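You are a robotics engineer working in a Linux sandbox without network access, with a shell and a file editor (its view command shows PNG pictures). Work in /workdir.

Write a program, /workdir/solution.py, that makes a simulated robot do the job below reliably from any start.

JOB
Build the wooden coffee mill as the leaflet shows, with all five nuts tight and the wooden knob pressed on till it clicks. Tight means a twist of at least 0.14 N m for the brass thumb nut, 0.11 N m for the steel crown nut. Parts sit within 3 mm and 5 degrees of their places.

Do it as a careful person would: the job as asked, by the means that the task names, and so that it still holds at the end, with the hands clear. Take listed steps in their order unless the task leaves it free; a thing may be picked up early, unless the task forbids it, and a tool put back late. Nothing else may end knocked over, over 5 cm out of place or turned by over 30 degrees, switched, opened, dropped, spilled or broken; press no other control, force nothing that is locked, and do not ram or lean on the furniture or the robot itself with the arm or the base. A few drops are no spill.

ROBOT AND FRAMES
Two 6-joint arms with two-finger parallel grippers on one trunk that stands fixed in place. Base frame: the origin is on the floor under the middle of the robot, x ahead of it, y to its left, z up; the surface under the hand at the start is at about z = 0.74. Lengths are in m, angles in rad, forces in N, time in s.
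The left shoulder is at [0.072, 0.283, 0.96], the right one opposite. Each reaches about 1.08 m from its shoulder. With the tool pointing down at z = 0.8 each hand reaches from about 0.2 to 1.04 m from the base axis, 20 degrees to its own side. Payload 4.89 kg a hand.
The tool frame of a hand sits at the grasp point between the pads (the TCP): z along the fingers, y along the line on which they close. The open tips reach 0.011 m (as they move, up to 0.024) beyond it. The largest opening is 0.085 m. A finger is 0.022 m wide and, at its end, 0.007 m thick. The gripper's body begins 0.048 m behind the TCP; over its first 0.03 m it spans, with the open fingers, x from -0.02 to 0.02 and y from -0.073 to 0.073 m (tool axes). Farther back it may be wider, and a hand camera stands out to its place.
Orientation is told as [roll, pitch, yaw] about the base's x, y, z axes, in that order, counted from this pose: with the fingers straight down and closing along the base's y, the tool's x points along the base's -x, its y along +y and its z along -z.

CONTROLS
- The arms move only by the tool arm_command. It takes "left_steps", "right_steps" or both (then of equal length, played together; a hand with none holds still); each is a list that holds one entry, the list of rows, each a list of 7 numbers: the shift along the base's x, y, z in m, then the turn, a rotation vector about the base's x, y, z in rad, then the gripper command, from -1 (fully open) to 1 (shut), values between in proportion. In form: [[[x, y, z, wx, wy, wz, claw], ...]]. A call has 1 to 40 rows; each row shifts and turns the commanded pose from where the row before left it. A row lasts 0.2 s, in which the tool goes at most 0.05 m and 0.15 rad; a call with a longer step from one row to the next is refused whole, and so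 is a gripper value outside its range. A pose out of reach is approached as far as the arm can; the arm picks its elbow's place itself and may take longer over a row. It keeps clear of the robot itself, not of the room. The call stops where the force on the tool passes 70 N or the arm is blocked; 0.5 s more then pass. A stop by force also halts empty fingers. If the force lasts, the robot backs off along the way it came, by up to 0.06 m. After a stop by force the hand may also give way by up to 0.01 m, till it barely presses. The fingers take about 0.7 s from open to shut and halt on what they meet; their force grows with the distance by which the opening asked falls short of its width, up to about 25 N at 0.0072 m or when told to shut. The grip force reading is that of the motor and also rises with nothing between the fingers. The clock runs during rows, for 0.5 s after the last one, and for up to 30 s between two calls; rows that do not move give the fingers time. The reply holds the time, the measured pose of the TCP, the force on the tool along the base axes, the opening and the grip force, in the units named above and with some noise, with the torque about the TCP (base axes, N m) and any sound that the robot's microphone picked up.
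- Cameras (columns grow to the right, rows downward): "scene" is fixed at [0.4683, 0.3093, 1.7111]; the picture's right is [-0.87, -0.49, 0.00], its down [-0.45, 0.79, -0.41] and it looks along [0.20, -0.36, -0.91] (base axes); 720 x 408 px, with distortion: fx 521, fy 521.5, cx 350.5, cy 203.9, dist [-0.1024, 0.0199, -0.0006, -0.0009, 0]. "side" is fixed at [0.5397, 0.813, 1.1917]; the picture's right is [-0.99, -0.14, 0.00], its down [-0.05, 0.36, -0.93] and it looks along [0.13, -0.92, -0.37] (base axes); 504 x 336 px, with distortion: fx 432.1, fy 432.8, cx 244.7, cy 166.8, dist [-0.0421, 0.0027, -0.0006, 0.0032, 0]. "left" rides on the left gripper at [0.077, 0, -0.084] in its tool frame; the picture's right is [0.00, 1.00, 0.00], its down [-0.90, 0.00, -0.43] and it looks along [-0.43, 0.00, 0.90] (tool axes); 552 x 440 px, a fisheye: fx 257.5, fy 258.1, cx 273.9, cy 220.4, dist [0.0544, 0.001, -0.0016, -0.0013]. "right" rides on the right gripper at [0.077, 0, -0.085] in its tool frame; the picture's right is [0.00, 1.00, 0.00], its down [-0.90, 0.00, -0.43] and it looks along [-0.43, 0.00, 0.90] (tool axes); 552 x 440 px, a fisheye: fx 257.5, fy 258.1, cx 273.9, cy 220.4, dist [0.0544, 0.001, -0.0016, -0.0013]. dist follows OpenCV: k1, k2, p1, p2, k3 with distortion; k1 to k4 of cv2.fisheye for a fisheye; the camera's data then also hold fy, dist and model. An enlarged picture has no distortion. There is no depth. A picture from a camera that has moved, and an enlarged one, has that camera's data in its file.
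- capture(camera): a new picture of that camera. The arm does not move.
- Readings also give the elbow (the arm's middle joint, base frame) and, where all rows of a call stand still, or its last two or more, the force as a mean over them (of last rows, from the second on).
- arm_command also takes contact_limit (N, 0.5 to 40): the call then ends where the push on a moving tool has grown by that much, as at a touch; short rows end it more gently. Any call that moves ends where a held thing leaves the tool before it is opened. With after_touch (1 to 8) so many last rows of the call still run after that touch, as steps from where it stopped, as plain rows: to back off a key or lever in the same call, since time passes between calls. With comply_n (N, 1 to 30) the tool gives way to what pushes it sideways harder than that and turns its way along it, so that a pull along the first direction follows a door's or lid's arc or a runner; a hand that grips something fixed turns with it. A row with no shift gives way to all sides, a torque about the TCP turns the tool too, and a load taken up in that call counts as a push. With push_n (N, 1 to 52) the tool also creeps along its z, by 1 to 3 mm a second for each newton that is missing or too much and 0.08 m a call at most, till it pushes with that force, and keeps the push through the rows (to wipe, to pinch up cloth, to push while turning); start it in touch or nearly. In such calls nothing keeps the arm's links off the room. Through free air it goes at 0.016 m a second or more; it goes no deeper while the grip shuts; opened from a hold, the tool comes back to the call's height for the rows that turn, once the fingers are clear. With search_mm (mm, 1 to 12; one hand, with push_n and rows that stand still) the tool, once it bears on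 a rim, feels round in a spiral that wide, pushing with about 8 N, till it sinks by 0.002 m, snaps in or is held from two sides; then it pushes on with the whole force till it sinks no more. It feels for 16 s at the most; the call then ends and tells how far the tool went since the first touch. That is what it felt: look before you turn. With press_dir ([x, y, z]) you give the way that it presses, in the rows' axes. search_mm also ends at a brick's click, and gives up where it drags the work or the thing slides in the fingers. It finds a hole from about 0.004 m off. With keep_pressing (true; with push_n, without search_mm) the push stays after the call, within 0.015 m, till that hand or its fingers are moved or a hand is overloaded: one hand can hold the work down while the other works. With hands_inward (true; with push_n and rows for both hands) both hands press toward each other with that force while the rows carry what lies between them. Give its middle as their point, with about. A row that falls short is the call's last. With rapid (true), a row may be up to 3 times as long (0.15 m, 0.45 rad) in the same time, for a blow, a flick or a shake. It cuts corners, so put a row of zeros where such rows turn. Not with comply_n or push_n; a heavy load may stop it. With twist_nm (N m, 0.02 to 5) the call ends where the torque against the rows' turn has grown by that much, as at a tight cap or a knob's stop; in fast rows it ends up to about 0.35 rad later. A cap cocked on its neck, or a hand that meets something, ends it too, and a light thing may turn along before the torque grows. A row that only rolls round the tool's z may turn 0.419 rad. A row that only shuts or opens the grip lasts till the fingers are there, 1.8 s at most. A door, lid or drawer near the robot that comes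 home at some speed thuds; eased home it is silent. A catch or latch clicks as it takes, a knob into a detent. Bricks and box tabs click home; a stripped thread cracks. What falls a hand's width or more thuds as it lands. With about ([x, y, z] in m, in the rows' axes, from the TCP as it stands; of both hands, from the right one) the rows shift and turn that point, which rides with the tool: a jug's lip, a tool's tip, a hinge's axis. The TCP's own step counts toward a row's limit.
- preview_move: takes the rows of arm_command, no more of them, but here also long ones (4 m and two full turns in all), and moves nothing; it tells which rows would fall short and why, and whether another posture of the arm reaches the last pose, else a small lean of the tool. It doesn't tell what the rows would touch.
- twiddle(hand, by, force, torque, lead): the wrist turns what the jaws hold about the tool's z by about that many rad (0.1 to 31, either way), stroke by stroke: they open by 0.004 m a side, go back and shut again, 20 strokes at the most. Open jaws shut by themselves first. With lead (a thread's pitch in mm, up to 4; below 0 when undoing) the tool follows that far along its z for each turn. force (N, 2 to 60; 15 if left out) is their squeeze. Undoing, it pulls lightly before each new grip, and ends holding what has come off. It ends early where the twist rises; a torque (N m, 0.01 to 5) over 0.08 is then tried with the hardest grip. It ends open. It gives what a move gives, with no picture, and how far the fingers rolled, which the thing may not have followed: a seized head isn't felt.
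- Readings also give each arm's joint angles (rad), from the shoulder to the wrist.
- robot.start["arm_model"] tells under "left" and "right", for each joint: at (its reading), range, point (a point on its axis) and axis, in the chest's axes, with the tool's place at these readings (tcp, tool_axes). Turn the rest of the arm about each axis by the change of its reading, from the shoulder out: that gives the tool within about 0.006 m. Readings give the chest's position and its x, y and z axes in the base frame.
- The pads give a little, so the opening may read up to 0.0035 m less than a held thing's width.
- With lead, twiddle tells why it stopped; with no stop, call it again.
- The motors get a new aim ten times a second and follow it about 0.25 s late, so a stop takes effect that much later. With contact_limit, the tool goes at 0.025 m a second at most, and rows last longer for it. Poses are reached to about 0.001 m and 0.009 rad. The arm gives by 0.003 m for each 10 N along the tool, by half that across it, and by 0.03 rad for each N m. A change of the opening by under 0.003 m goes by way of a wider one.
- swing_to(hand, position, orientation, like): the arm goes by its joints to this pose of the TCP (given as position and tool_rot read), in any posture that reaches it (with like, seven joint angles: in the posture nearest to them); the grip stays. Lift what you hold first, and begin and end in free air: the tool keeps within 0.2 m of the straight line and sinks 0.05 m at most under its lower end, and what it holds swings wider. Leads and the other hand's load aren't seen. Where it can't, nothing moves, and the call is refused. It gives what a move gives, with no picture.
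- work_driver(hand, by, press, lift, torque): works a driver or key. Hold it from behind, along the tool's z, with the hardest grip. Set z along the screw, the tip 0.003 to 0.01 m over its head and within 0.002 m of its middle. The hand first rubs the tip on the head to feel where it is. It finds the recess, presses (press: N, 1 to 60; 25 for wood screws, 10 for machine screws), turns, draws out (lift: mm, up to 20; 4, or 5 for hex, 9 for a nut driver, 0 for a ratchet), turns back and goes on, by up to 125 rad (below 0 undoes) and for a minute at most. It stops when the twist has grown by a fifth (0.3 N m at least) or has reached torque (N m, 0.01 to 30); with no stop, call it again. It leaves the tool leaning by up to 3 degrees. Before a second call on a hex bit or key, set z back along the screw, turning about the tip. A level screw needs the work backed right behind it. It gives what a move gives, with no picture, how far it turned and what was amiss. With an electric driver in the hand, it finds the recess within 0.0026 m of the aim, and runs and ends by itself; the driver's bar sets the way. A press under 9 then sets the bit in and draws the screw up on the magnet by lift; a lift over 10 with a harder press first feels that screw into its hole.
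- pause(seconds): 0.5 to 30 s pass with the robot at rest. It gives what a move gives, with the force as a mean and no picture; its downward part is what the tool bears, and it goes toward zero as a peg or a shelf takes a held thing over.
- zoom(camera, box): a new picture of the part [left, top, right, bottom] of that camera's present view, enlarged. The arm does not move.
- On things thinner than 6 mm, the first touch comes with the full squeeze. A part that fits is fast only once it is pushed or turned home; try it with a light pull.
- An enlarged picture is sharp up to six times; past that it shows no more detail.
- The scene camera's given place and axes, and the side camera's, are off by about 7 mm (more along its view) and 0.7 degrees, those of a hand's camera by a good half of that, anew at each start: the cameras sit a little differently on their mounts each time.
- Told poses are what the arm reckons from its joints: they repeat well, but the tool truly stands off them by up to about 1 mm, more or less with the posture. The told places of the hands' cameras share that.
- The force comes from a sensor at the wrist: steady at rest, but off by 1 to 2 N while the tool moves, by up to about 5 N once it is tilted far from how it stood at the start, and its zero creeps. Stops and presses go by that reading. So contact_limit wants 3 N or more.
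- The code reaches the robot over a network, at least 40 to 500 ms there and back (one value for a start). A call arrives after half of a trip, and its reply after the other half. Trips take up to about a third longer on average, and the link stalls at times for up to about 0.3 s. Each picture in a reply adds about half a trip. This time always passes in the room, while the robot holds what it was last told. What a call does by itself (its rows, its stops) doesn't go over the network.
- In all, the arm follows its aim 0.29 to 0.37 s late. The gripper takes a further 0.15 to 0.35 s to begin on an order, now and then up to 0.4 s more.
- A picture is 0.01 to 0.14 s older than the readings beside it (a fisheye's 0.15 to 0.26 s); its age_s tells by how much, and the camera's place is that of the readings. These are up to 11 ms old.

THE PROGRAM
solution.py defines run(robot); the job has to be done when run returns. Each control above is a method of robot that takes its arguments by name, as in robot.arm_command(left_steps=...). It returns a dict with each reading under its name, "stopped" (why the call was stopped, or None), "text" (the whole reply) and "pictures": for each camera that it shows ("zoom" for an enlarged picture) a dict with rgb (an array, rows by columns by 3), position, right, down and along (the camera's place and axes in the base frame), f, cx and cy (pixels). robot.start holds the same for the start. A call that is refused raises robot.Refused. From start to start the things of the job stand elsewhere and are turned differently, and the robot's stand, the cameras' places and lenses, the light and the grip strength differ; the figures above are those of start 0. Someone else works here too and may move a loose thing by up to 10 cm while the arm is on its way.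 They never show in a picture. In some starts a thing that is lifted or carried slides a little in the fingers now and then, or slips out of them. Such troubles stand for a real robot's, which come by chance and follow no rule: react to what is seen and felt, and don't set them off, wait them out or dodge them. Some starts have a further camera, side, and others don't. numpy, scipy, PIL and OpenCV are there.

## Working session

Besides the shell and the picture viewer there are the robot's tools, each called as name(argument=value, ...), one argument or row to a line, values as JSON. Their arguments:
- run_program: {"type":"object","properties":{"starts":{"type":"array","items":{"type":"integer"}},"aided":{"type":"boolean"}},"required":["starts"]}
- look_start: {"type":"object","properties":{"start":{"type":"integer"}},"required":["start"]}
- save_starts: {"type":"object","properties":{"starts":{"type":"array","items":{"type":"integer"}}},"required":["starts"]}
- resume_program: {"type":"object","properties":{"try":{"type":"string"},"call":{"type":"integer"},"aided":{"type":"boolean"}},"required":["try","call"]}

Start 0 reads:
time: 0.0
left_position: [0.6406, 0.3364, 1.0942]
left_tool_rot: [-0.002, 0.002, 0.0]
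left_contact_force: [0.0, 0.0, 0.0]
left_torque: [0.0, 0.0, 0.0]
left_opening: 0.0853
left_grasp_force: 0.0
left_joint angles: [-0.087, 0.194, 0.0, 1.482, 1.674, 1.569, -0.087]
left_elbow: [0.1419, 0.42, 1.3771]
right_position: [0.6238, -0.314, 1.0277]
right_tool_rot: [0.002, -0.002, 0.0]
right_contact_force: [0.0, 0.0, 0.0]
right_torque: [0.0, 0.0, 0.0]
right_opening: 0.0853
right_grasp_force: 0.1
right_joint angles: [-0.051, 0.19, 0.0, 1.658, 1.85, 1.569, -0.051]
right_elbow: [0.1409, -0.417, 1.3769]
chest position: [-0.0, 0.0, 0.96]
chest axes: [[1.0, 0.0004, 0.0], [-0.0004, 1.0, 0.0], [0.0, 0.0, 1.0]]
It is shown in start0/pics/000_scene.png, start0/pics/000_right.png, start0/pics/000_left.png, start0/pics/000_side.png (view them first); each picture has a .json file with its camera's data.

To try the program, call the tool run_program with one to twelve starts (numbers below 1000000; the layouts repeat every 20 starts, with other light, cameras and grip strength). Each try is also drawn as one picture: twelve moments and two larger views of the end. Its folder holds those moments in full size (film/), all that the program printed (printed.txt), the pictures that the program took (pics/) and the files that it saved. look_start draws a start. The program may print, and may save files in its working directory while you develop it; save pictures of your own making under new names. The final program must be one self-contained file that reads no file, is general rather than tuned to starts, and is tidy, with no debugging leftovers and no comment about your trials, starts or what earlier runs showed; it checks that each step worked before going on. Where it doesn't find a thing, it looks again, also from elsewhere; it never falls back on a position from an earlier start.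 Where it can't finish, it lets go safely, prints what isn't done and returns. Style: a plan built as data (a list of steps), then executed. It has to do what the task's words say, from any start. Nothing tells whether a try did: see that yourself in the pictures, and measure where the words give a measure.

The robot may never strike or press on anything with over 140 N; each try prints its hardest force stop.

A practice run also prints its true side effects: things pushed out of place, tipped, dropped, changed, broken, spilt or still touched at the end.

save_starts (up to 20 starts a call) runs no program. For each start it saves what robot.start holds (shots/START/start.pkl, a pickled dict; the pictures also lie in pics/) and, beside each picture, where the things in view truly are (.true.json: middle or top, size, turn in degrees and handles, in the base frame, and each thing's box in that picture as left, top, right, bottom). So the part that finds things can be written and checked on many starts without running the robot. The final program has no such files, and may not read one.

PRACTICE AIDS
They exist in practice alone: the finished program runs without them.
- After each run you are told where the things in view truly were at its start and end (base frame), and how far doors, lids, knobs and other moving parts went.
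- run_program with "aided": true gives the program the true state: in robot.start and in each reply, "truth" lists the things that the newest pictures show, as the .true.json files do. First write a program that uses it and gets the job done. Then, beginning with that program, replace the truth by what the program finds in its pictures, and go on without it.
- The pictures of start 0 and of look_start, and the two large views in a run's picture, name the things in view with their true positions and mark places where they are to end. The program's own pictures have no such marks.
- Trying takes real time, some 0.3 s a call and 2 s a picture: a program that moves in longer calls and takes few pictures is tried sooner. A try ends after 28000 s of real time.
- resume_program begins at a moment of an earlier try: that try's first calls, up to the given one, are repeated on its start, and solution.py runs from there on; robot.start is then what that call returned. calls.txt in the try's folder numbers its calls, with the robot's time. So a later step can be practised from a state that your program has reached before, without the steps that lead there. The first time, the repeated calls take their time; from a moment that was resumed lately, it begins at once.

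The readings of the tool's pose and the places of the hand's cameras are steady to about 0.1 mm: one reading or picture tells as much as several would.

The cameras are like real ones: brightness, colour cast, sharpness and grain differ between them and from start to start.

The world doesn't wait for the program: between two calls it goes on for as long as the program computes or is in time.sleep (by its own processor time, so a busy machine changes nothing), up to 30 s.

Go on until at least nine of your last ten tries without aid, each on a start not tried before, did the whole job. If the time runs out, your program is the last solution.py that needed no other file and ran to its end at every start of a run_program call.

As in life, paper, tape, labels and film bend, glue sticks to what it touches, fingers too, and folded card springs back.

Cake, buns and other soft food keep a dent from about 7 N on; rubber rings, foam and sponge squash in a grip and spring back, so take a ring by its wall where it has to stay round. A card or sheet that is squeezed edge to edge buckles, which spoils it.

```bash
cd /workdir; ls -laR . | head -50; nproc; free -g; python3 -c "import cv2, scipy, numpy; print(cv2.__version__, scipy.__version__, numpy.__version__)"; for f in start0/pics/*.json; do echo $f; cat $f; echo; done
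```

```text
.:
total 16
drwxr-xr-x  4 agent agent 4096 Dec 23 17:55 .
drwxr-xr-x 22 root  root  4096 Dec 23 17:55 ..
drwxr-xr-x  2 agent agent 4096 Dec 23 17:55 pics
drwxr-xr-x  3 agent agent 4096 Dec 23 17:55 start0

./pics:
total 8
drwxr-xr-x 2 agent agent 4096 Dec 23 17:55 .
drwxr-xr-x 4 agent agent 4096 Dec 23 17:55 ..

./start0:
total 12
drwxr-xr-x 3 agent agent 4096 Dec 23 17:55 .
drwxr-xr-x 4 agent agent 4096 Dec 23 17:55 ..
drwxr-xr-x 2 agent agent 4096 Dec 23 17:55 pics

./start0/pics:
total 1388
drwxr-xr-x 2 agent agent   4096 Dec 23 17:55 .
drwxr-xr-x 3 agent agent   4096 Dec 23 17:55 ..
-rw-r--r-- 1 agent agent    271 Jan  1  1970 000_left.json
-rw-r--r-- 1 agent agent 329224 Jan  1  1970 000_left.png
-rw-r--r-- 1 agent agent    272 Jan  1  1970 000_right.json
-rw-r--r-- 1 agent agent 367788 Jan  1  1970 000_right.png
-rw-r--r-- 1 agent agent    276 Jan  1  1970 000_scene.json
-rw-r--r-- 1 agent agent 421402 Jan  1  1970 000_scene.png
-rw-r--r-- 1 agent agent    277 Jan  1  1970 000_side.json
-rw-r--r-- 1 agent agent 271549 Jan  1  1970 000_side.png
2
               total        used        free      shared  buff/cache   available
Mem:               3           0           3           0           0           3
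Swap:              0           0           0
4.12.0 1.16.1 2.3.5
start0/pics/000_left.json
{"position": [0.5633, 0.3363, 1.1795], "right": [0.0006, 1.0, -0.002], "down": [0.9043, 0.0002, 0.4269], "along": [0.4269, -0.0021, -0.9043], "f": 257.5, "cx": 273.9, "cy": 220.4, "fy": 258.1, "dist": [0.0544, 0.001, -0.0016, -0.0013], "model": "fisheye", "age_s": 0.226}
start0/pics/000_right.json
{"position": [0.5465, -0.3129, 1.1115], "right": [0.0001, 1.0, 0.0005], "down": [0.9034, -0.0003, 0.4289], "along": [0.4289, 0.0004, -0.9034], "f": 257.5, "cx": 273.9, "cy": 220.4, "fy": 258.1, "dist": [0.0544, 0.001, -0.0016, -0.0013], "model": "fisheye", "age_s": 0.167}
start0/pics/000_scene.json
{"position": [0.4683, 0.3093, 1.7111], "right": [-0.87, -0.493, 0.0], "down": [-0.4495, 0.7932, -0.4109], "along": [0.2026, -0.3575, -0.9117], "f": 521.0, "cx": 350.5, "cy": 203.9, "fy": 521.5, "dist": [-0.1024, 0.0199, -0.0006, -0.0009, 0], "model": "radial", "age_s": 0.093}
start0/pics/000_side.json
{"position": [0.5397, 0.813, 1.1917], "right": [-0.9897, -0.1434, 0.0], "down": [-0.0524, 0.3617, -0.9308], "along": [0.1335, -0.9212, -0.3655], "f": 432.1, "cx": 244.7, "cy": 166.8, "fy": 432.8, "dist": [-0.0421, 0.0027, -0.0006, 0.0032, 0], "model": "radial", "age_s": 0.103}
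```

View /workdir/start0/pics/000_scene.png

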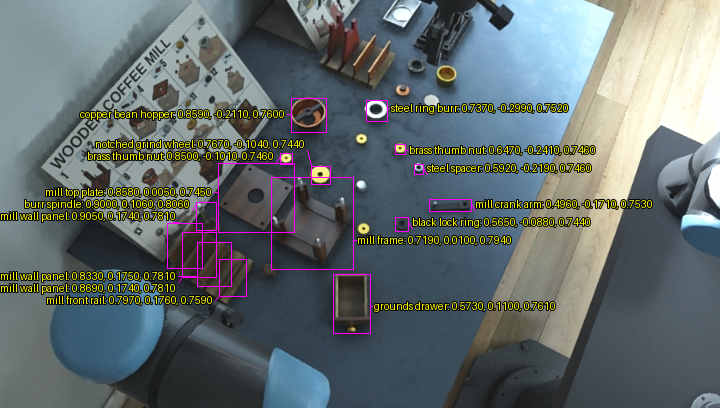

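View /workdir/start0/pics/000_right.png

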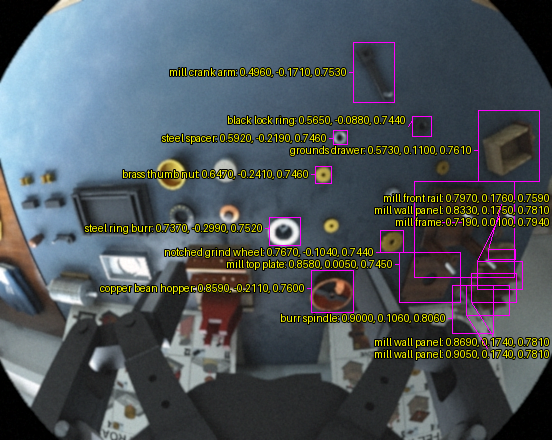

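View /workdir/start0/pics/000_left.png

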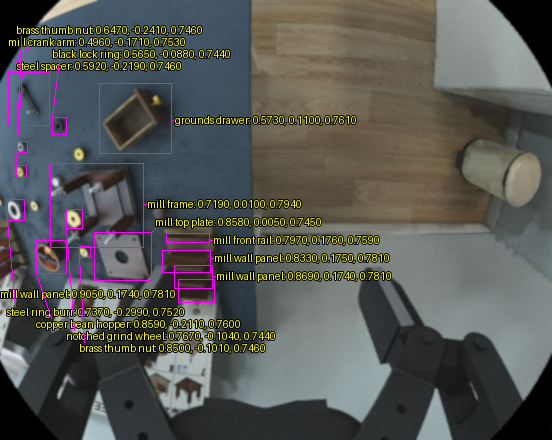

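View /workdir/start0/pics/000_side.png

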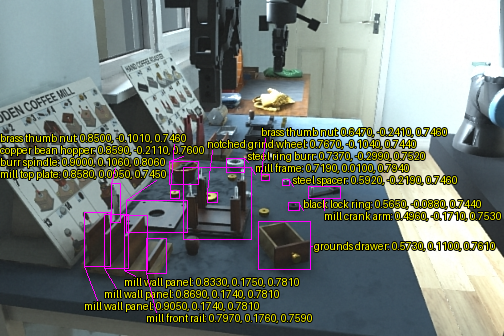

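save_starts(
  starts=[0,1,2,3,4,5,6,7,8,9,10,11,12,13,14,15,16,17,18,19],
)

```text
shots/0: start.pkl, pics/000_scene.true.json, pics/000_right.true.json, pics/000_left.true.json, pics/000_side.true.json
shots/1: start.pkl, pics/000_scene.true.json, pics/000_right.true.json, pics/000_left.true.json, pics/000_side.true.json
shots/2: start.pkl, pics/000_scene.true.json, pics/000_right.true.json, pics/000_left.true.json, pics/000_side.true.json
shots/3: start.pkl, pics/000_scene.true.json, pics/000_right.true.json, pics/000_left.true.json, pics/000_side.true.json
shots/4: start.pkl, pics/000_scene.true.json, pics/000_right.true.json, pics/000_left.true.json, pics/000_side.true.json
shots/5: start.pkl, pics/000_scene.true.json, pics/000_right.true.json, pics/000_left.true.json, pics/000_side.true.json
shots/6: start.pkl, pics/000_scene.true.json, pics/000_right.true.json, pics/000_left.true.json, pics/000_side.true.json
shots/7: start.pkl, pics/000_scene.true.json, pics/000_right.true.json, pics/000_left.true.json, pics/000_side.true.json
shots/8: start.pkl, pics/000_scene.true.json, pics/000_right.true.json, pics/000_left.true.json, pics/000_side.true.json
shots/9: start.pkl, pics/000_scene.true.json, pics/000_right.true.json, pics/000_left.true.json, pics/000_side.true.json
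shots/10: start.pkl, pics/000_scene.true.json, pics/000_right.true.json, pics/000_left.true.json, pics/000_side.true.json
shots/11: start.pkl, pics/000_scene.true.json, pics/000_right.true.json, pics/000_left.true.json, pics/000_side.true.json
shots/12: start.pkl, pics/000_scene.true.json, pics/000_right.true.json, pics/000_left.true.json, pics/000_side.true.json
shots/13: start.pkl, pics/000_scene.true.json, pics/000_right.true.json, pics/000_left.true.json, pics/000_side.true.json
shots/14: start.pkl, pics/000_scene.true.json, pics/000_right.true.json, pics/000_left.true.json, pics/000_side.true.json
shots/15: start.pkl, pics/000_scene.true.json, pics/000_right.true.json, pics/000_left.true.json, pics/000_side.true.json
shots/16: start.pkl, pics/000_scene.true.json, pics/000_right.true.json, pics/000_left.true.json, pics/000_side.true.json
shots/17: start.pkl, pics/000_scene.true.json, pics/000_right.true.json, pics/000_left.true.json, pics/000_side.true.json
shots/18: start.pkl, pics/000_scene.true.json, pics/000_right.true.json, pics/000_left.true.json, pics/000_side.true.json
shots/19: start.pkl, pics/000_scene.true.json, pics/000_right.true.json, pics/000_left.true.json, pics/000_side.true.json
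```

```bash
cd /workdir; ls -R shots/0; for f in shots/0/pics/*.true.json; do echo $f; cat $f; echo; done | cut -c1-6000; python3 -c "
import pickle
s=pickle.load(open('shots/0/start.pkl','rb'))
for k,v in s.items():
    if k=='pictures':
        for c,p in v.items(): print(c,{a:(b.shape if hasattr(b,'shape') else b) for a,b in p.items()})
    else: print(k,repr(v))
"
```

```text
shots/0:
pics
start.pkl

shots/0/pics:
000_left.json
000_left.png
000_left.true.json
000_right.json
000_right.png
000_right.true.json
000_scene.json
000_scene.png
000_scene.true.json
000_side.json
000_side.png
000_side.true.json
shots/0/pics/000_left.true.json
{"time_s": 0.0, "things": [{"name": "mill frame", "centre": [0.719, 0.01, 0.794], "size": [0.124, 0.124, 0.108], "yaw": 91.0, "tilt": 0, "foot_top_z": [0.74, 0.848], "box": [50, 163, 143, 247]}, {"name": "grounds drawer", "centre": [0.573, 0.11, 0.761], "size": [0.068, 0.107, 0.042], "yaw": -150.0, "tilt": 0, "foot_top_z": [0.74, 0.782], "box": [99, 83, 171, 153]}, {"name": "mill wall panel", "centre": [0.833, 0.175, 0.781], "size": [0.077, 0.006, 0.069], "yaw": -91.0, "tilt": 0, "foot_top_z": [0.746, 0.815], "box": [162, 250, 210, 272]}, {"name": "mill wall panel", "centre": [0.869, 0.174, 0.781], "size": [0.077, 0.006, 0.069], "yaw": -91.0, "tilt": 0, "foot_top_z": [0.746, 0.815], "box": [174, 265, 212, 288]}, {"name": "mill wall panel", "centre": [0.905, 0.174, 0.781], "size": [0.077, 0.006, 0.069], "yaw": -91.0, "tilt": 0, "foot_top_z": [0.746, 0.815], "box": [178, 279, 214, 302]}, {"name": "mill front rail", "centre": [0.797, 0.176, 0.759], "size": [0.077, 0.006, 0.025], "yaw": -91.0, "tilt": 0, "foot_top_z": [0.746, 0.771], "box": [166, 233, 209, 242]}, {"name": "mill top plate", "centre": [0.858, 0.005, 0.745], "size": [0.114, 0.114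, 0.01], "yaw": -90.0, "tilt": 0, "foot_top_z": [0.74, 0.75], "box": [94, 232, 151, 280]}, {"name": "steel ring burr", "centre": [0.737, -0.299, 0.752], "size": [0.048, 0.048, 0.024], "yaw": 25.0, "tilt": 0, "foot_top_z": [0.74, 0.764], "box": [7, 199, 24, 220]}, {"name": "burr spindle", "centre": [0.9, 0.106, 0.806], "size": [0.021, 0.021, 0.109], "yaw": -91.0, "tilt": 0, "foot_top_z": [0.751, 0.86]}, {"name": "copper bean hopper", "centre": [0.859, -0.211, 0.76], "size": [0.076, 0.076, 0.04], "yaw": 66.0, "tilt": 0, "foot_top_z": [0.74, 0.78], "box": [36, 240, 66, 273]}, {"name": "steel spacer", "centre": [0.592, -0.219, 0.746], "size": [0.018, 0.018, 0.012], "yaw": 93.0, "tilt": 0, "foot_top_z": [0.74, 0.752], "box": [17, 141, 27, 152]}, {"name": "notched grind wheel", "centre": [0.767, -0.104, 0.744], "size": [0.04, 0.04, 0.008], "yaw": -13.0, "tilt": 0, "foot_top_z": [0.74, 0.748], "box": [66, 209, 82, 228]}, {"name": "black lock ring", "centre": [0.565, -0.088, 0.744], "size": [0.026, 0.026, 0.008], "yaw": -153.0, "tilt": 0, "foot_top_z": [0.74, 0.748], "box": [52, 117, 66, 134]}, {"name": "mill crank arm", "centre": [0.496, -0.171, 0.753], "size": [0.082, 0.02, 0.026], "yaw": 32.0, "tilt": 0, "foot_top_z": [0.74, 0.766], "box": [8, 72, 49, 125]}, {"name": "brass thumb nut", "centre": [0.647, -0.241, 0.746], "size": [0.022, 0.022, 0.013], "yaw": 93.0, "tilt": 0, "foot_top_z": [0.74, 0.753], "box": [16, 165, 26, 177]}, {"name": "brass thumb nut", "centre": [0.85, -0.101, 0.746], "size": [0.022, 0.022, 0.013], "yaw": 143.0, "tilt": 0, "foot_top_z": [0.74, 0.753], "box": [79, 246, 90, 257]}]}
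shots/0/pics/000_right.true.json
{"time_s": 0.0, "things": [{"name": "mill frame", "centre": [0.719, 0.01, 0.794], "size": [0.124, 0.124, 0.108], "yaw": 91.0, "tilt": 0, "foot_top_z": [0.74, 0.848], "box": [414, 181, 514, 277]}, {"name": "grounds drawer", "centre": [0.573, 0.11, 0.761], "size": [0.068, 0.107, 0.042], "yaw": -150.0, "tilt": 0, "foot_top_z": [0.74, 0.782], "box": [478, 110, 539, 181]}, {"name": "mill wall panel", "centre": [0.833, 0.175, 0.781], "size": [0.077, 0.006, 0.069], "yaw": -91.0, "tilt": 0, "foot_top_z": [0.746, 0.815], "box": [477, 261, 522, 289]}, {"name": "mill wall panel", "centre": [0.869, 0.174, 0.781], "size": [0.077, 0.006, 0.069], "yaw": -91.0, "tilt": 0, "foot_top_z": [0.746, 0.815], "box": [471, 273, 516, 302]}, {"name": "mill wall panel", "centre": [0.905, 0.174, 0.781], "size": [0.077, 0.006, 0.069], "yaw": -91.0, "tilt": 0, "foot_top_z": [0.746, 0.815], "box": [466, 285, 509, 315]}, {"name": "mill front rail", "centre": [0.797, 0.176, 0.759], "size": [0.077, 0.006, 0.025], "yaw": -91.0, "tilt": 0, "foot_top_z": [0.746, 0.771], "box": [488, 249, 515, 259]}, {"name": "mill top plate", "centre": [0.858, 0.005, 0.745], "size": [0.114, 0.114, 0.01], "yaw": -90.0, "tilt": 0, "foot_top_z": [0.74, 0.75], "box": [399, 252, 460, 302]}, {"name": "steel ring burr", "centre": [0.737, -0.299, 0.752], "size": [0.048, 0.048, 0.024], "yaw": 25.0, "tilt": 0, "foot_top_z": [0.74, 0.764], "box": [269, 217, 300, 245]}, {"name": "burr spindle", "centre": [0.9, 0.106, 0.806], "size": [0.021, 0.021, 0.109], "yaw": -91.0, "tilt": 0, "foot_top_z": [0.751, 0.86], "box": [452, 285, 493, 333]}, {"name": "copper bean hopper", "centre": [0.859, -0.211, 0.76], "size": [0.076, 0.076, 0.04], "yaw": 66.0, "tilt": 0, "foot_top_z": [0.74, 0.78], "box": [311, 270, 353,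 312]}, {"name": "steel spacer", "centre": [0.592, -0.219, 0.746], "size": [0.018, 0.018, 0.012], "yaw": 93.0, "tilt": 0, "foot_top_z": [0.74, 0.752], "box": [333, 130, 347, 144]}, {"name": "notched grind wheel", "centre": [0.767, -0.104, 0.744], "size": [0.04, 0.04, 0.008], "yaw": -13.0, "tilt": 0, "foot_top_z": [0.74, 0.748], "box": [380, 230, 403, 252]}, {"name": "black lock ring", "centre": [0.565, -0.088, 0.744], "size": [0.026, 0.026, 0.008], "yaw": -153.0, "tilt": 0, "foot_top_z": [0.74, 0.748], "box": [412, 116, 431, 136]}, {"name": "mill crank arm", "centre": [0.496, -0.171, 0.753], "size": [0.082, 0.02, 0.026], "yaw": 32.0, "tilt": 0, "foot_top_z": [0.74, 0.766], "box": [353, 42, 394, 102]}, {"name": "brass thumb nut", "centre": [0.647, -0.241, 0.746], "size": [0.022, 0.022, 0.013], "yaw": 93.0, "tilt": 0, "foot_top_z": [0.74, 0.753], "box": [315, 166, 331, 183]}, {"name": "brass thumb nut", "centre": [0.85, -0.101, 0.746], "size": [0.022, 0.022, 0.013], "yaw": 143.0, "tilt": 0, "foot_top_z": [0.74, 0.753]}]}
shots/0/pics/000_scene.true.json
{"time_s": 0.0, "things": [{"name": "mill frame", "centre": [0.719, 0.01, 0.794], "size": [0.124, 0.124, 0.108], "yaw": 91.0, "tilt": 0, "foot_top_z": [0.74, 0.848], "box": [271, 177, 353, 269]}, {"name": "grounds drawer", "centre": [0.573, 0.11, 0.761], "size": [0.068, 0.107, 0.042], "yaw": -150.0, "tilt": 0, "foot_top_z": [0.74, 0.782], "box": [333, 274, 370, 333]}, {"name": "mill wall panel", "centre": [0.833, 0.175, 0.781], "size": [0.077, 0.006, 0.069], "yaw": -91.0, "tilt": 0, "foot_top_z": [0.746, 0.815], "box": [197, 242, 231, 286]}, {"name": "mill wall panel", "centre": [0.869, 0.174, 0.781], "size": [0.077, 0.006, 0.069], "yaw": -91.0, "tilt": 0, "foot_top_z": [0.746, 0.815], "box": [182, 232, 216, 277]}, {"name":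 "mill wall panel", "centre": [0.905, 0.174, 0.781], "size": [0.077, 0.006, 0.069], "yaw": -91.0, "tilt": 0, "foot_top_z": [0.746, 0.815], "box": [167, 223, 202, 268]}, {"name": "mill front rail", "centre": [0.797, 0.176, 0.759], "size": [0.077, 0.006, 0.025], "yaw": -91.0, "tilt": 0, "foot_top_z": [0.746, 0.771], "box": [219, 259, 246, 296]}, {"name": "mill top plate", "centre": [0.858, 0.005, 0.745], "size": [0.114, 0.114, 0.01], "yaw": -90.0, "tilt": 0, "foot_top_z": [0.74, 0.75], "box": [218, 163, 294, 232]}, {"name": "steel ring burr", "centre": [0.737, -0.299, 0.752], "size": [0.048, 0.048, 0.024], "yaw": 25.0, "tilt": 0, "foot_top_z": [0.74, 0.764], "box": [366, 100, 387, 121]}, {"name": "burr spindle", "centre": [0.9, 0.106, 0.806], "size": [0.021, 0.021, 0.109], "yaw": -91.0, "tilt": 0, "foot_top_z": [0.751, 0.86], "box": [196, 202, 216, 230]}, {"name": "copper bean hopper", "centre": [0.859, -0.211, 0.76], "size": [0.076, 0.076, 0.04], "yaw": 66.0, "tilt": 0, "foot_top_z": [0.74, 0.78], "box": [291, 98, 326, 132]}, {"name": "steel spacer", "centre": [0.592, -0.219, 0.746], "size": [0.018, 0.018, 0.012], "yaw": 93.0, "tilt": 0, "foot_top_z": [0.74, 0.752], "box": [414, 164, 423, 174]}, {"name": "notched grind wheel", "centre": [0.767, -0.104, 0.744], "size": [0.04, 0.04, 0.008], "yaw": -13.0, "tilt": 0, "foot_top_z": [0.74, 0.748], "box": [311, 166, 330, 184]}, {"name": "black lock ring", "centre": [0.565, -0.088, 0.744], "size": [0.026, 0.026, 0.008], "yaw": -153.0, "tilt": 0, "foot_top_z": [0.74, 0.748], "box": [395, 217, 408, 231]}, {"name": "mill crank arm", "centre": [0.496, -0.171, 0.753], "size": [0.082, 0.02, 0.026], "yaw": 32.0, "tilt": 0, "foot_top_z": [0.74, 0.766], "box": [429, 199, 471, 211]}, {"name": "brass thumb nut", "centre": [0.647, -0.241, 0.746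], "size": [0.022, 0.022, 0.013], "yaw": 93.0, "tilt": 0, "foot_top_z": [0.74, 0.753], "box": [395, 144, 405, 154]}, {"name": "brass thumb nut", "centre": [0.85, -0.101, 0.746], "size": [0.022, 0.022, 0.013], "yaw": 143.0, "tilt": 0, "foot_top_z": [0.74, 0.753], "box": [280, 153, 292, 164]}]}
shots/0/pics/000_side.true.json
{"time_s": 0.0, "things": [{"name": "mill frame", "centre": [0.719, 0.01, 0.794], "size": [0.124, 0.124, 0.108], "yaw": 91.0, "tilt": 0, "foot_top_z": [0.74, 0.848], "box": [183, 167, 251, 239]}, {"name": "grounds drawer", "centre": [0.573, 0.11, 0.761], "size": [0.068, 0.107, 0.042], "yaw": -150.0, "tilt": 0, "foot_top_z": [0.74, 0.782], "box": [258, 221, 310, 269]}, {"name": "mill wall panel", "centre": [0.833, 0.175, 0.781], "size": [0.077, 0.006, 0.069], "yaw": -91.0, "tilt": 0, "foot_top_z": [0.746, 0.815], "box": [124, 215, 147, 270]}, {"name": "mill wall panel", "centre": [0.869, 0.174, 0.781], "size": [0.077, 0.006, 0.069], "yaw": -91.0, "tilt": 0, "foot_top_z": [0.746, 0.815], "box": [104, 214, 128, 268]}, {"name": "mill wall panel", "centre": [0.905, 0.174, 0.781], "size": [0.077, 0.006, 0.069], "yaw": -91.0, "tilt": 0, "foot_top_z": [0.746, 0.815], "box": [84, 212, 110, 266]}, {"name": "mill front rail", "centre": [0.797, 0.176, 0.759], "size": [0.077, 0.006, 0.025], "yaw": -91.0, "tilt": 0, "foot_top_z": [0.746, 0.771], "box": [146, 238, 166, 273]}, {"name": "mill top plate", "centre": [0.858, 0.005, 0.745], "size": [0.114, 0.114, 0.01], "yaw": -90.0, "tilt": 0, "foot_top_z": [0.74, 0.75], "box": [126, 200, 187, 232]}, {"name": "steel ring burr", "centre": [0.737, -0.299, 0.752], "size": [0.048, 0.048, 0.024], "yaw": 25.0, "tilt": 0, "foot_top_z": [0.74, 0.764], "box": [226, 158, 244, 172]}, {"name": "burr spindle", "centre": [0.9, 0.106,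 0.806], "size": [0.021, 0.021, 0.109], "yaw": -91.0, "tilt": 0, "foot_top_z": [0.751, 0.86], "box": [111, 183, 120, 222]}, {"name": "copper bean hopper", "centre": [0.859, -0.211, 0.76], "size": [0.076, 0.076, 0.04], "yaw": 66.0, "tilt": 0, "foot_top_z": [0.74, 0.78], "box": [169, 161, 198, 184]}, {"name": "steel spacer", "centre": [0.592, -0.219, 0.746], "size": [0.018, 0.018, 0.012], "yaw": 93.0, "tilt": 0, "foot_top_z": [0.74, 0.752], "box": [282, 179, 289, 185]}, {"name": "notched grind wheel", "centre": [0.767, -0.104, 0.744], "size": [0.04, 0.04, 0.008], "yaw": -13.0, "tilt": 0, "foot_top_z": [0.74, 0.748], "box": [207, 192, 217, 202]}, {"name": "black lock ring", "centre": [0.565, -0.088, 0.744], "size": [0.026, 0.026, 0.008], "yaw": -153.0, "tilt": 0, "foot_top_z": [0.74, 0.748], "box": [288, 202, 299, 210]}, {"name": "mill crank arm", "centre": [0.496, -0.171, 0.753], "size": [0.082, 0.02, 0.026], "yaw": 32.0, "tilt": 0, "foot_top_z": [0.74, 0.766], "box": [308, 186, 340, 198]}, {"name": "brass thumb nut", "centre": [0.647, -0.241, 0.746], "size": [0.022, 0.022, 0.013], "yaw": 93.0, "tilt": 0, "foot_top_z": [0.74, 0.753], "box": [261, 174, 269, 180]}, {"name": "brass thumb nut", "centre": [0.85, -0.101, 0.746], "size": [0.022, 0.022, 0.013], "yaw": 143.0, "tilt": 0, "foot_top_z": [0.74, 0.753], "box": [170, 190, 179, 198]}]}
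stopped None
text 'time: 0.0\nleft_position: [0.6406, 0.3364, 1.0942]\nleft_tool_rot: [-0.002, 0.002, 0.0]\nleft_contact_force: [0.0, 0.0, 0.0]\nleft_torque: [0.0, 0.0, 0.0]\nleft_opening: 0.0853\nleft_grasp_force: 0.0\nleft_joint angles: [-0.087, 0.194, 0.0, 1.482, 1.674, 1.569, -0.087]\nleft_elbow: [0.1419, 0.42, 1.3771]\nright_position: [0.6238, -0.314, 1.0277]\nright_tool_rot: [0.002, -0.002, 0.0]\nright_contact_force: [0.0, 0.0, 0.0]\nright_torque: [0.0, 0.0, 0.0]\nright_opening: 0.0853\nright_grasp_force: 0.1\nright_joint angles: [-0.051, 0.19, 0.0, 1.658, 1.85, 1.569, -0.051]\nright_elbow: [0.1409, -0.417, 1.3769]\nchest position: [-0.0, 0.0, 0.96]\nchest axes: [[1.0, 0.0004, 0.0], [-0.0004, 1.0, 0.0], [0.0, 0.0, 1.0]]'
time 0.0
left_position [0.6406, 0.3364, 1.0942]
left_tool_rot [-0.002, 0.002, 0.0]
left_contact_force [0.0, 0.0, 0.0]
left_torque [0.0, 0.0, 0.0]
left_opening 0.0853
left_grasp_force 0.0
left_joint angles [-0.087, 0.194, 0.0, 1.482, 1.674, 1.569, -0.087]
left_elbow [0.1419, 0.42, 1.3771]
right_position [0.6238, -0.314, 1.0277]
right_tool_rot [0.002, -0.002, 0.0]
right_contact_force [0.0, 0.0, 0.0]
right_torque [0.0, 0.0, 0.0]
right_opening 0.0853
right_grasp_force 0.1
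right_joint angles [-0.051, 0.19, 0.0, 1.658, 1.85, 1.569, -0.051]
right_elbow [0.1409, -0.417, 1.3769]
chest position [-0.0, 0.0, 0.96]
chest axes [[1.0, 0.0004, 0.0], [-0.0004, 1.0, 0.0], [0.0, 0.0, 1.0]]
scene {'position': (3,), 'right': (3,), 'down': (3,), 'along': (3,), 'f': 521.0, 'cx': 350.5, 'cy': 203.9, 'fy': 521.5, 'dist': (5,), 'model': 'radial', 'age_s': 0.093, 'rgb': (408, 720, 3)}
right {'position': (3,), 'right': (3,), 'down': (3,), 'along': (3,), 'f': 257.5, 'cx': 273.9, 'cy': 220.4, 'fy': 258.1, 'dist': (4,), 'model': 'fisheye', 'age_s': 0.167, 'rgb': (440, 552, 3)}
left {'position': (3,), 'right': (3,), 'down': (3,), 'along': (3,), 'f': 257.5, 'cx': 273.9, 'cy': 220.4, 'fy': 258.1, 'dist': (4,), 'model': 'fisheye', 'age_s': 0.226, 'rgb': (440, 552, 3)}
side {'position': (3,), 'right': (3,), 'down': (3,), 'along': (3,), 'f': 432.1, 'cx': 244.7, 'cy': 166.8, 'fy': 432.8, 'dist': (5,), 'model': 'radial', 'age_s': 0.103, 'rgb': (336, 504, 3)}
arm_model {'left': {'at': [-0.08762, 0.19303, 0.0, 1.48178, 1.6736, 1.56957, -0.08727], 'range': [[-2.96706, 2.96706], [-1.65806, 1.95477], [0.0, 0.0], [0.03491, 2.86234], [-1.15192, 4.76475], [-2.96706, 2.96706], [-3.05433, 3.05433]], 'point': [[0.06, 0.42, 0.0], [0.0721, 0.2825, 0.0], [0.0721, 0.2825, 0.0], [0.1418, 0.4202, 0.4171], [0.5302, 0.4542, 0.3764], [0.5413, 0.3277, 0.3764], [0.6408, 0.3363, 0.2763]], 'axis': [[0.0, 0.0, -1.0], [-0.0874, 0.9962, 0.0], [0.0, 0.0, 0.0], [-0.0874, 0.9962, 0.0], [0.0874, -0.9962, 0.0], [0.9962, 0.0874, -0.0011], [0.001, 0.0014, 1.0]], 'slides': [False, False, False, False, False, False, False], 'tcp': [0.6407, 0.3361, 0.1343], 'tool_axes': [[-1.0, -0.0003, 0.001], [-0.0003, 1.0, -0.0014], [-0.001, -0.0014, -1.0]]}, 'right': {'at': [-0.05079, 0.19042, 0.0, 1.65876, 1.8504, 1.56975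, -0.05114], 'range': [[-2.96706, 2.96706], [-1.65806, 1.95477], [0.0, 0.0], [0.03491, 2.86234], [-1.15192, 4.76475], [-2.96706, 2.96706], [-3.05433, 3.05433]], 'point': [[0.06, -0.42, 0.0], [0.067, -0.2822, 0.0], [0.067, -0.2822, 0.0], [0.1407, -0.4171, 0.4173], [0.5171, -0.4362, 0.3097], [0.5235, -0.3094, 0.3097], [0.6235, -0.3143, 0.2098]], 'axis': [[0.0, 0.0, 1.0], [0.0507, 0.9987, 0.0], [0.0, 0.0, 0.0], [0.0507, 0.9987, 0.0], [-0.0507, -0.9987, 0.0], [-0.9987, 0.0507, -0.0013], [0.0014, 0.001, -1.0]], 'slides': [False, False, False, False, False, False, False], 'tcp': [0.6237, -0.3142, 0.0677], 'tool_axes': [[-1.0, -0.0005, -0.0014], [-0.0005, 1.0, 0.001], [0.0014, 0.001, -1.0]]}}
```

```bash
cd /workdir; mkdir -p my; python3 -c "
import pickle,numpy as np,cv2
for g in range(4):
    ims=[]
    for i in range(g*6,min(20,g*6+6)):
        s=pickle.load(open(f'shots/{i}/start.pkl','rb'))
        im=s['pictures']['scene']['rgb'].copy()
        im=cv2.resize(im,(720,408))
        cv2.putText(im,str(i)+' '+','.join(s['pictures']),(5,20),0,0.6,(255,255,0),2)
        ims.append(im)
    while len(ims)<6: ims.append(ims[0]*0)
    m=np.vstack([np.hstack(ims[k:k+2]) for k in (0,2,4)])
    cv2.imwrite(f'my/scenes{g}.png',m[:,:,::-1])
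for i in range(20):
    s=pickle.load(open(f'shots/{i}/start.pkl','rb'))
    print(i,s['left_position'],s['right_position'],s['chest position'],s['pictures']['scene']['position'],s['pictures']['scene']['rgb'].shape,s['pictures']['scene']['f'],s['pictures']['left']['rgb'].shape,s['pictures']['left']['f'], s['pictures']['left']['model'])
"
cat > solution.py <<'E'
def run(robot):
    r=robot.zoom(camera='scene',box=[30,0,280,260])
    print({k:(v if k!='rgb' else v.shape) for k,v in r['pictures']['zoom'].items()})
    print(r['text'])
    robot.zoom(camera='scene',box=[30,90,160,260])
    robot.zoom(camera='scene',box=[110,0,270,160])
    robot.zoom(camera='side',box=[0,70,130,280])
    robot.zoom(camera='scene',box=[160,140,380,340])
    robot.zoom(camera='scene',box=[270,80,480,250])
    robot.zoom(camera='side',box=[70,150,270,290])
E
```

```text
0 [0.6406, 0.3364, 1.0942] [0.6238, -0.314, 1.0277] [-0.0, 0.0, 0.96] [0.4683 0.3093 1.7111] (408, 720, 3) 521.0 (440, 552, 3) 257.5 fisheye
1 [0.6117, 0.1986, 1.0333] [0.7041, -0.344, 0.9976] [-0.0002, -0.0001, 0.9599] [ 0.2532 -0.2805  1.7291] (408, 720, 3) 407.1 (440, 552, 3) 257.5 fisheye
2 [0.578, 0.2745, 1.083] [0.5154, -0.2211, 1.0518] [-0.0002, -0.0001, 0.9602] [0.3407 0.0715 1.6852] (408, 720, 3) 491.7 (440, 552, 3) 257.5 fisheye
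3 [0.5478, 0.1205, 1.058] [0.5524, -0.367, 1.0747] [0.0, 0.0002, 0.9601] [ 0.2499 -0.1787  2.0952] (408, 720, 3) 521.0 (440, 552, 3) 257.5 fisheye
4 [0.584, 0.1996, 1.0205] [0.5731, -0.2982, 1.0396] [0.0, 0.0, 0.9599] [ 0.4331 -0.0121  1.7701] (408, 720, 3) 489.4 (440, 552, 3) 257.5 fisheye
5 [0.5809, 0.298, 1.0462] [0.5995, -0.2271, 1.0487] [0.0, 0.0, 0.9599] [ 0.3042 -0.0395  1.7418] (408, 720, 3) 485.0 (440, 552, 3) 257.5 fisheye
6 [0.5289, 0.1864, 1.0509] [0.5607, -0.2683, 1.0014] [0.0002, 0.0, 0.9599] [ 0.2834 -0.131   1.7148] (408, 720, 3) 463.4 (440, 552, 3) 257.5 fisheye
7 [0.5574, 0.3271, 1.0132] [0.5274, -0.1913, 1.0361] [0.0001, -0.0001, 0.96] [0.3736 0.1517 1.7966] (408, 720, 3) 521.0 (440, 552, 3) 257.5 fisheye
8 [0.5315, 0.1772, 1.0471] [0.5342, -0.3673, 1.0756] [0.0001, 0.0001, 0.9601] [ 0.3775 -0.1978  1.7674] (408, 720, 3) 421.8 (440, 552, 3) 257.5 fisheye
9 [0.5983, 0.43, 1.0664] [0.632, -0.2079, 1.0435] [0.0, 0.0001, 0.9602] [ 0.7295 -0.0571  1.807 ] (408, 720, 3) 397.1 (440, 552, 3) 257.5 fisheye
10 [0.6651, 0.3209, 1.0431] [0.5661, -0.2769, 1.023] [-0.0, 0.0001, 0.9599] [0.3258 0.1487 1.7534] (408, 720, 3) 442.5 (440, 552, 3) 257.5 fisheye
11 [0.5097, 0.2328, 1.098] [0.6632, -0.2074, 1.0272] [0.0, -0.0, 0.9598] [ 0.3752 -0.0563  1.8195] (408, 720, 3) 420.7 (440, 552, 3) 257.5 fisheye
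12 [0.5142, 0.2234, 1.1001] [0.6567, -0.2209, 1.0213] [0.0, 0.0, 0.9601] [ 0.5812 -0.0774  1.7541] (408, 720, 3) 471.9 (440, 552, 3) 257.5 fisheye
13 [0.5984, 0.4289, 1.0598] [0.6078, -0.1473, 0.9996] [0.0, -0.0001, 0.96] [0.2288 0.2224 1.7655] (408, 720, 3) 460.5 (440, 552, 3) 257.5 fisheye
14 [0.5135, 0.2248, 1.0954] [0.6454, -0.2797, 1.0502] [0.0, -0.0, 0.96] [ 0.3258 -0.1811  1.7138] (408, 720, 3) 498.8 (440, 552, 3) 257.5 fisheye
15 [0.6022, 0.3235, 1.0625] [0.5409, -0.1497, 1.0217] [-0.0001, -0.0, 0.9601] [ 0.4577 -0.0256  1.827 ] (408, 720, 3) 451.9 (440, 552, 3) 257.5 fisheye
16 [0.5656, 0.2835, 1.0827] [0.6602, -0.2828, 1.076] [-0.0001, 0.0, 0.9601] [ 0.5221 -0.0358  1.7814] (408, 720, 3) 483.7 (440, 552, 3) 257.5 fisheye
17 [0.5316, 0.1779, 1.0667] [0.6597, -0.4571, 1.0047] [-0.0, 0.0001, 0.9602] [ 0.4138 -0.0632  1.7409] (408, 720, 3) 382.4 (440, 552, 3) 257.5 fisheye
18 [0.5032, 0.2467, 1.0955] [0.6856, -0.2909, 1.057] [0.0, 0.0, 0.9599] [0.3379 0.1025 2.0779] (408, 720, 3) 516.8 (440, 552, 3) 257.5 fisheye
19 [0.5252, 0.1953, 1.0002] [0.5282, -0.1858, 1.0434] [0.0001, -0.0001, 0.96] [0.3673 0.0675 1.7281] (408, 720, 3) 448.5 (440, 552, 3) 257.5 fisheye
```

View /workdir/my/scenes0.png

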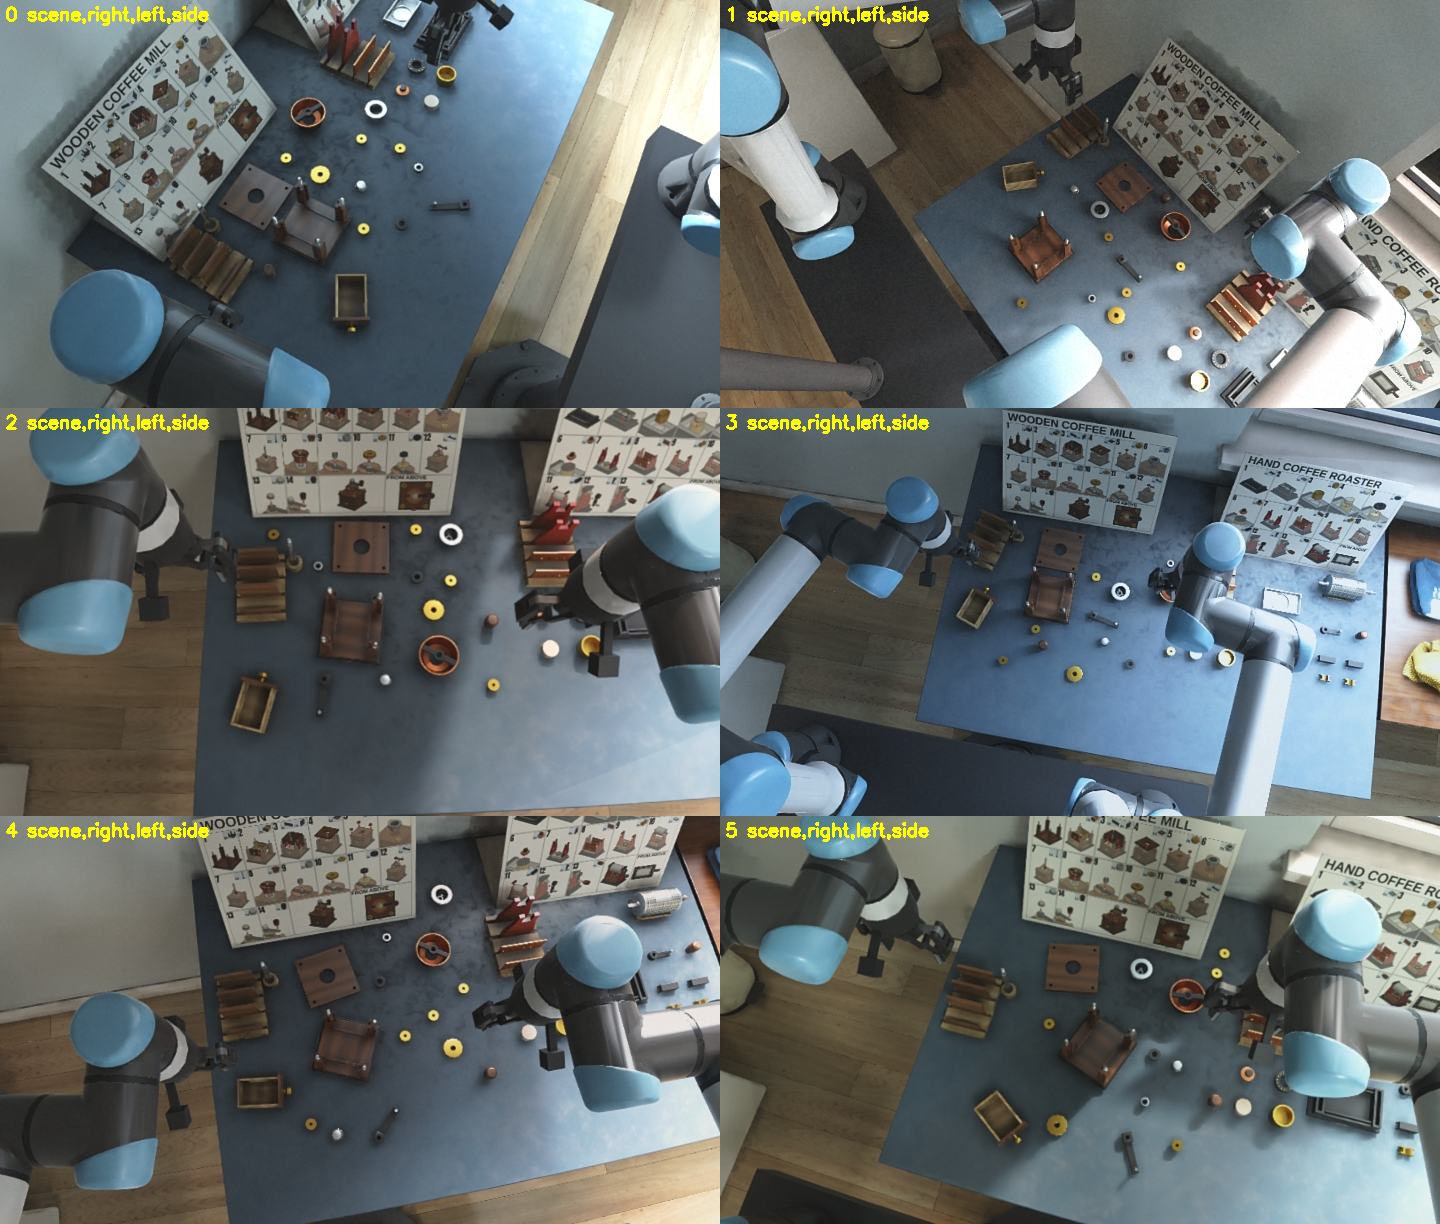

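run_program(
  starts=[0],
  aided=true,
)

```text
start 0: the program ran to its end; ended at 2 s after 7 calls; force stops 0; side effects: none; picture: runs/002_start0/film.png
truly, at the start (base frame, m): mill frame middle [0.719, 0.01, 0.794], turned 91.0 degrees; grounds drawer middle [0.573, 0.11, 0.761], turned -150.0 degrees; mill wall panel middle [0.833, 0.175, 0.781], turned -91.0 degrees; mill wall panel middle [0.869, 0.174, 0.781], turned -91.0 degrees; mill wall panel middle [0.905, 0.174, 0.781], turned -91.0 degrees; mill front rail middle [0.797, 0.176, 0.759], turned -91.0 degrees; mill top plate middle [0.858, 0.005, 0.745], turned -90.0 degrees; steel ring burr middle [0.737, -0.299, 0.752], turned 25.0 degrees; burr spindle middle [0.9, 0.106, 0.806], turned -91.0 degrees; copper bean hopper middle [0.859, -0.211, 0.76], turned 66.0 degrees; steel spacer middle [0.592, -0.219, 0.746], turned 93.0 degrees; notched grind wheel middle [0.767, -0.104, 0.744], turned -13.0 degrees; black lock ring middle [0.565, -0.088, 0.744], turned -153.0 degrees; mill crank arm middle [0.496, -0.171, 0.753], turned 32.0 degrees; brass thumb nut middle [0.647, -0.241, 0.746], turned 93.0 degrees; brass thumb nut middle [0.85, -0.101, 0.746], turned 143.0 degrees
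truly, at the end (base frame, m): mill frame middle [0.719, 0.01, 0.794], turned 91.0 degrees; grounds drawer middle [0.573, 0.11, 0.761], turned -150.0 degrees; mill wall panel middle [0.833, 0.175, 0.781], turned -91.0 degrees; mill wall panel middle [0.869, 0.174, 0.781], turned -91.0 degrees; mill wall panel middle [0.905, 0.174, 0.781], turned -91.0 degrees; mill front rail middle [0.797, 0.176, 0.759], turned -91.0 degrees; mill top plate middle [0.858, 0.005, 0.745], turned -90.0 degrees; steel ring burr middle [0.737, -0.299, 0.752], turned 25.0 degrees; burr spindle middle [0.9, 0.106, 0.806], turned -91.0 degrees; copper bean hopper middle [0.859, -0.211, 0.76], turned 66.0 degrees; steel spacer middle [0.592, -0.219, 0.746], turned 93.0 degrees; notched grind wheel middle [0.767, -0.104, 0.744], turned -13.0 degrees; black lock ring middle [0.565, -0.088, 0.744], turned -153.0 degrees; mill crank arm middle [0.496, -0.171, 0.753], turned 32.0 degrees; brass thumb nut middle [0.647, -0.241, 0.746], turned 93.0 degrees; brass thumb nut middle [0.85, -0.101, 0.746], turned 143.0 degrees
{'position': array([0.4683, 0.3093, 1.7111]), 'right': array([-0.87 , -0.493,  0.   ]), 'down': array([-0.4495,  0.7932, -0.4109]), 'along': array([ 0.2026, -0.3575, -0.9117]), 'f': 785.0, 'cx': 599.9, 'cy': 323.3, 'age_s': 0.089, 'rgb': (411, 720, 3)}
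1.51 times; it has an f, cx and cy of its own
```

```bash
cd /workdir; ls -R runs/002_start0; cat runs/002_start0/calls.txt; cat runs/002_start0/pics/*zoom*.json
```

```text
runs/002_start0:
calls.txt
film
film.png
pics
printed.txt
solution.py

runs/002_start0/film:
00_0s.png
01_0s.png
02_0s.png
03_0s.png
04_0s.png
05_0s.png
06_2s.png
07_2s.png
08_2s.png
09_2s.png
10_2s.png
11_2s.png

runs/002_start0/pics:
000_left.json
000_left.png
000_right.json
000_right.png
000_scene.json
000_scene.png
000_side.json
000_side.png
001_zoom.json
001_zoom.png
002_zoom.json
002_zoom.png
003_zoom.json
003_zoom.png
004_zoom.json
004_zoom.png
005_zoom.json
005_zoom.png
006_zoom.json
006_zoom.png
007_zoom.json
007_zoom.png
1 0.1 s zoom
2 0.4 s zoom
3 0.7 s zoom
4 1.0 s zoom
5 1.3 s zoom
6 1.6 s zoom
7 1.9 s zoom
{"position": [0.4683, 0.3093, 1.7111], "right": [-0.87, -0.493, 0.0], "down": [-0.4495, 0.7932, -0.4109], "along": [0.2026, -0.3575, -0.9117], "f": 785.0, "cx": 599.9, "cy": 323.3, "age_s": 0.089}{"position": [0.4683, 0.3093, 1.7111], "right": [-0.87, -0.493, 0.0], "down": [-0.4495, 0.7932, -0.4109], "along": [0.2026, -0.3575, -0.9117], "f": 1211.2, "cx": 925.7, "cy": 275.5, "age_s": 0.055}{"position": [0.4683, 0.3093, 1.7111], "right": [-0.87, -0.493, 0.0], "down": [-0.4495, 0.7932, -0.4109], "along": [0.2026, -0.3575, -0.9117], "f": 1282.7, "cx": 766.1, "cy": 519.7, "age_s": 0.077}{"position": [0.5397, 0.813, 1.1917], "right": [-0.9897, -0.1434, 0.0], "down": [-0.0524, 0.3617, -0.9308], "along": [0.1335, -0.9212, -0.3655], "f": 670.0, "cx": 411.2, "cy": 152.5, "age_s": 0.053}{"position": [0.4683, 0.3093, 1.7111], "right": [-0.87, -0.493, 0.0], "down": [-0.4495, 0.7932, -0.4109], "along": [0.2026, -0.3575, -0.9117], "f": 1053.1, "cx": 526.2, "cy": 130.7, "age_s": 0.075}{"position":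 [0.4683, 0.3093, 1.7111], "right": [-0.87, -0.493, 0.0], "down": [-0.4495, 0.7932, -0.4109], "along": [0.2026, -0.3575, -0.9117], "f": 1248.8, "cx": 299.8, "cy": 300.1, "age_s": 0.108}{"position": [0.5397, 0.813, 1.1917], "right": [-0.9897, -0.1434, 0.0], "down": [-0.0524, 0.3617, -0.9308], "along": [0.1335, -0.9212, -0.3655], "f": 1012.5, "cx": 430.1, "cy": 39.5, "age_s": 0.074}
```

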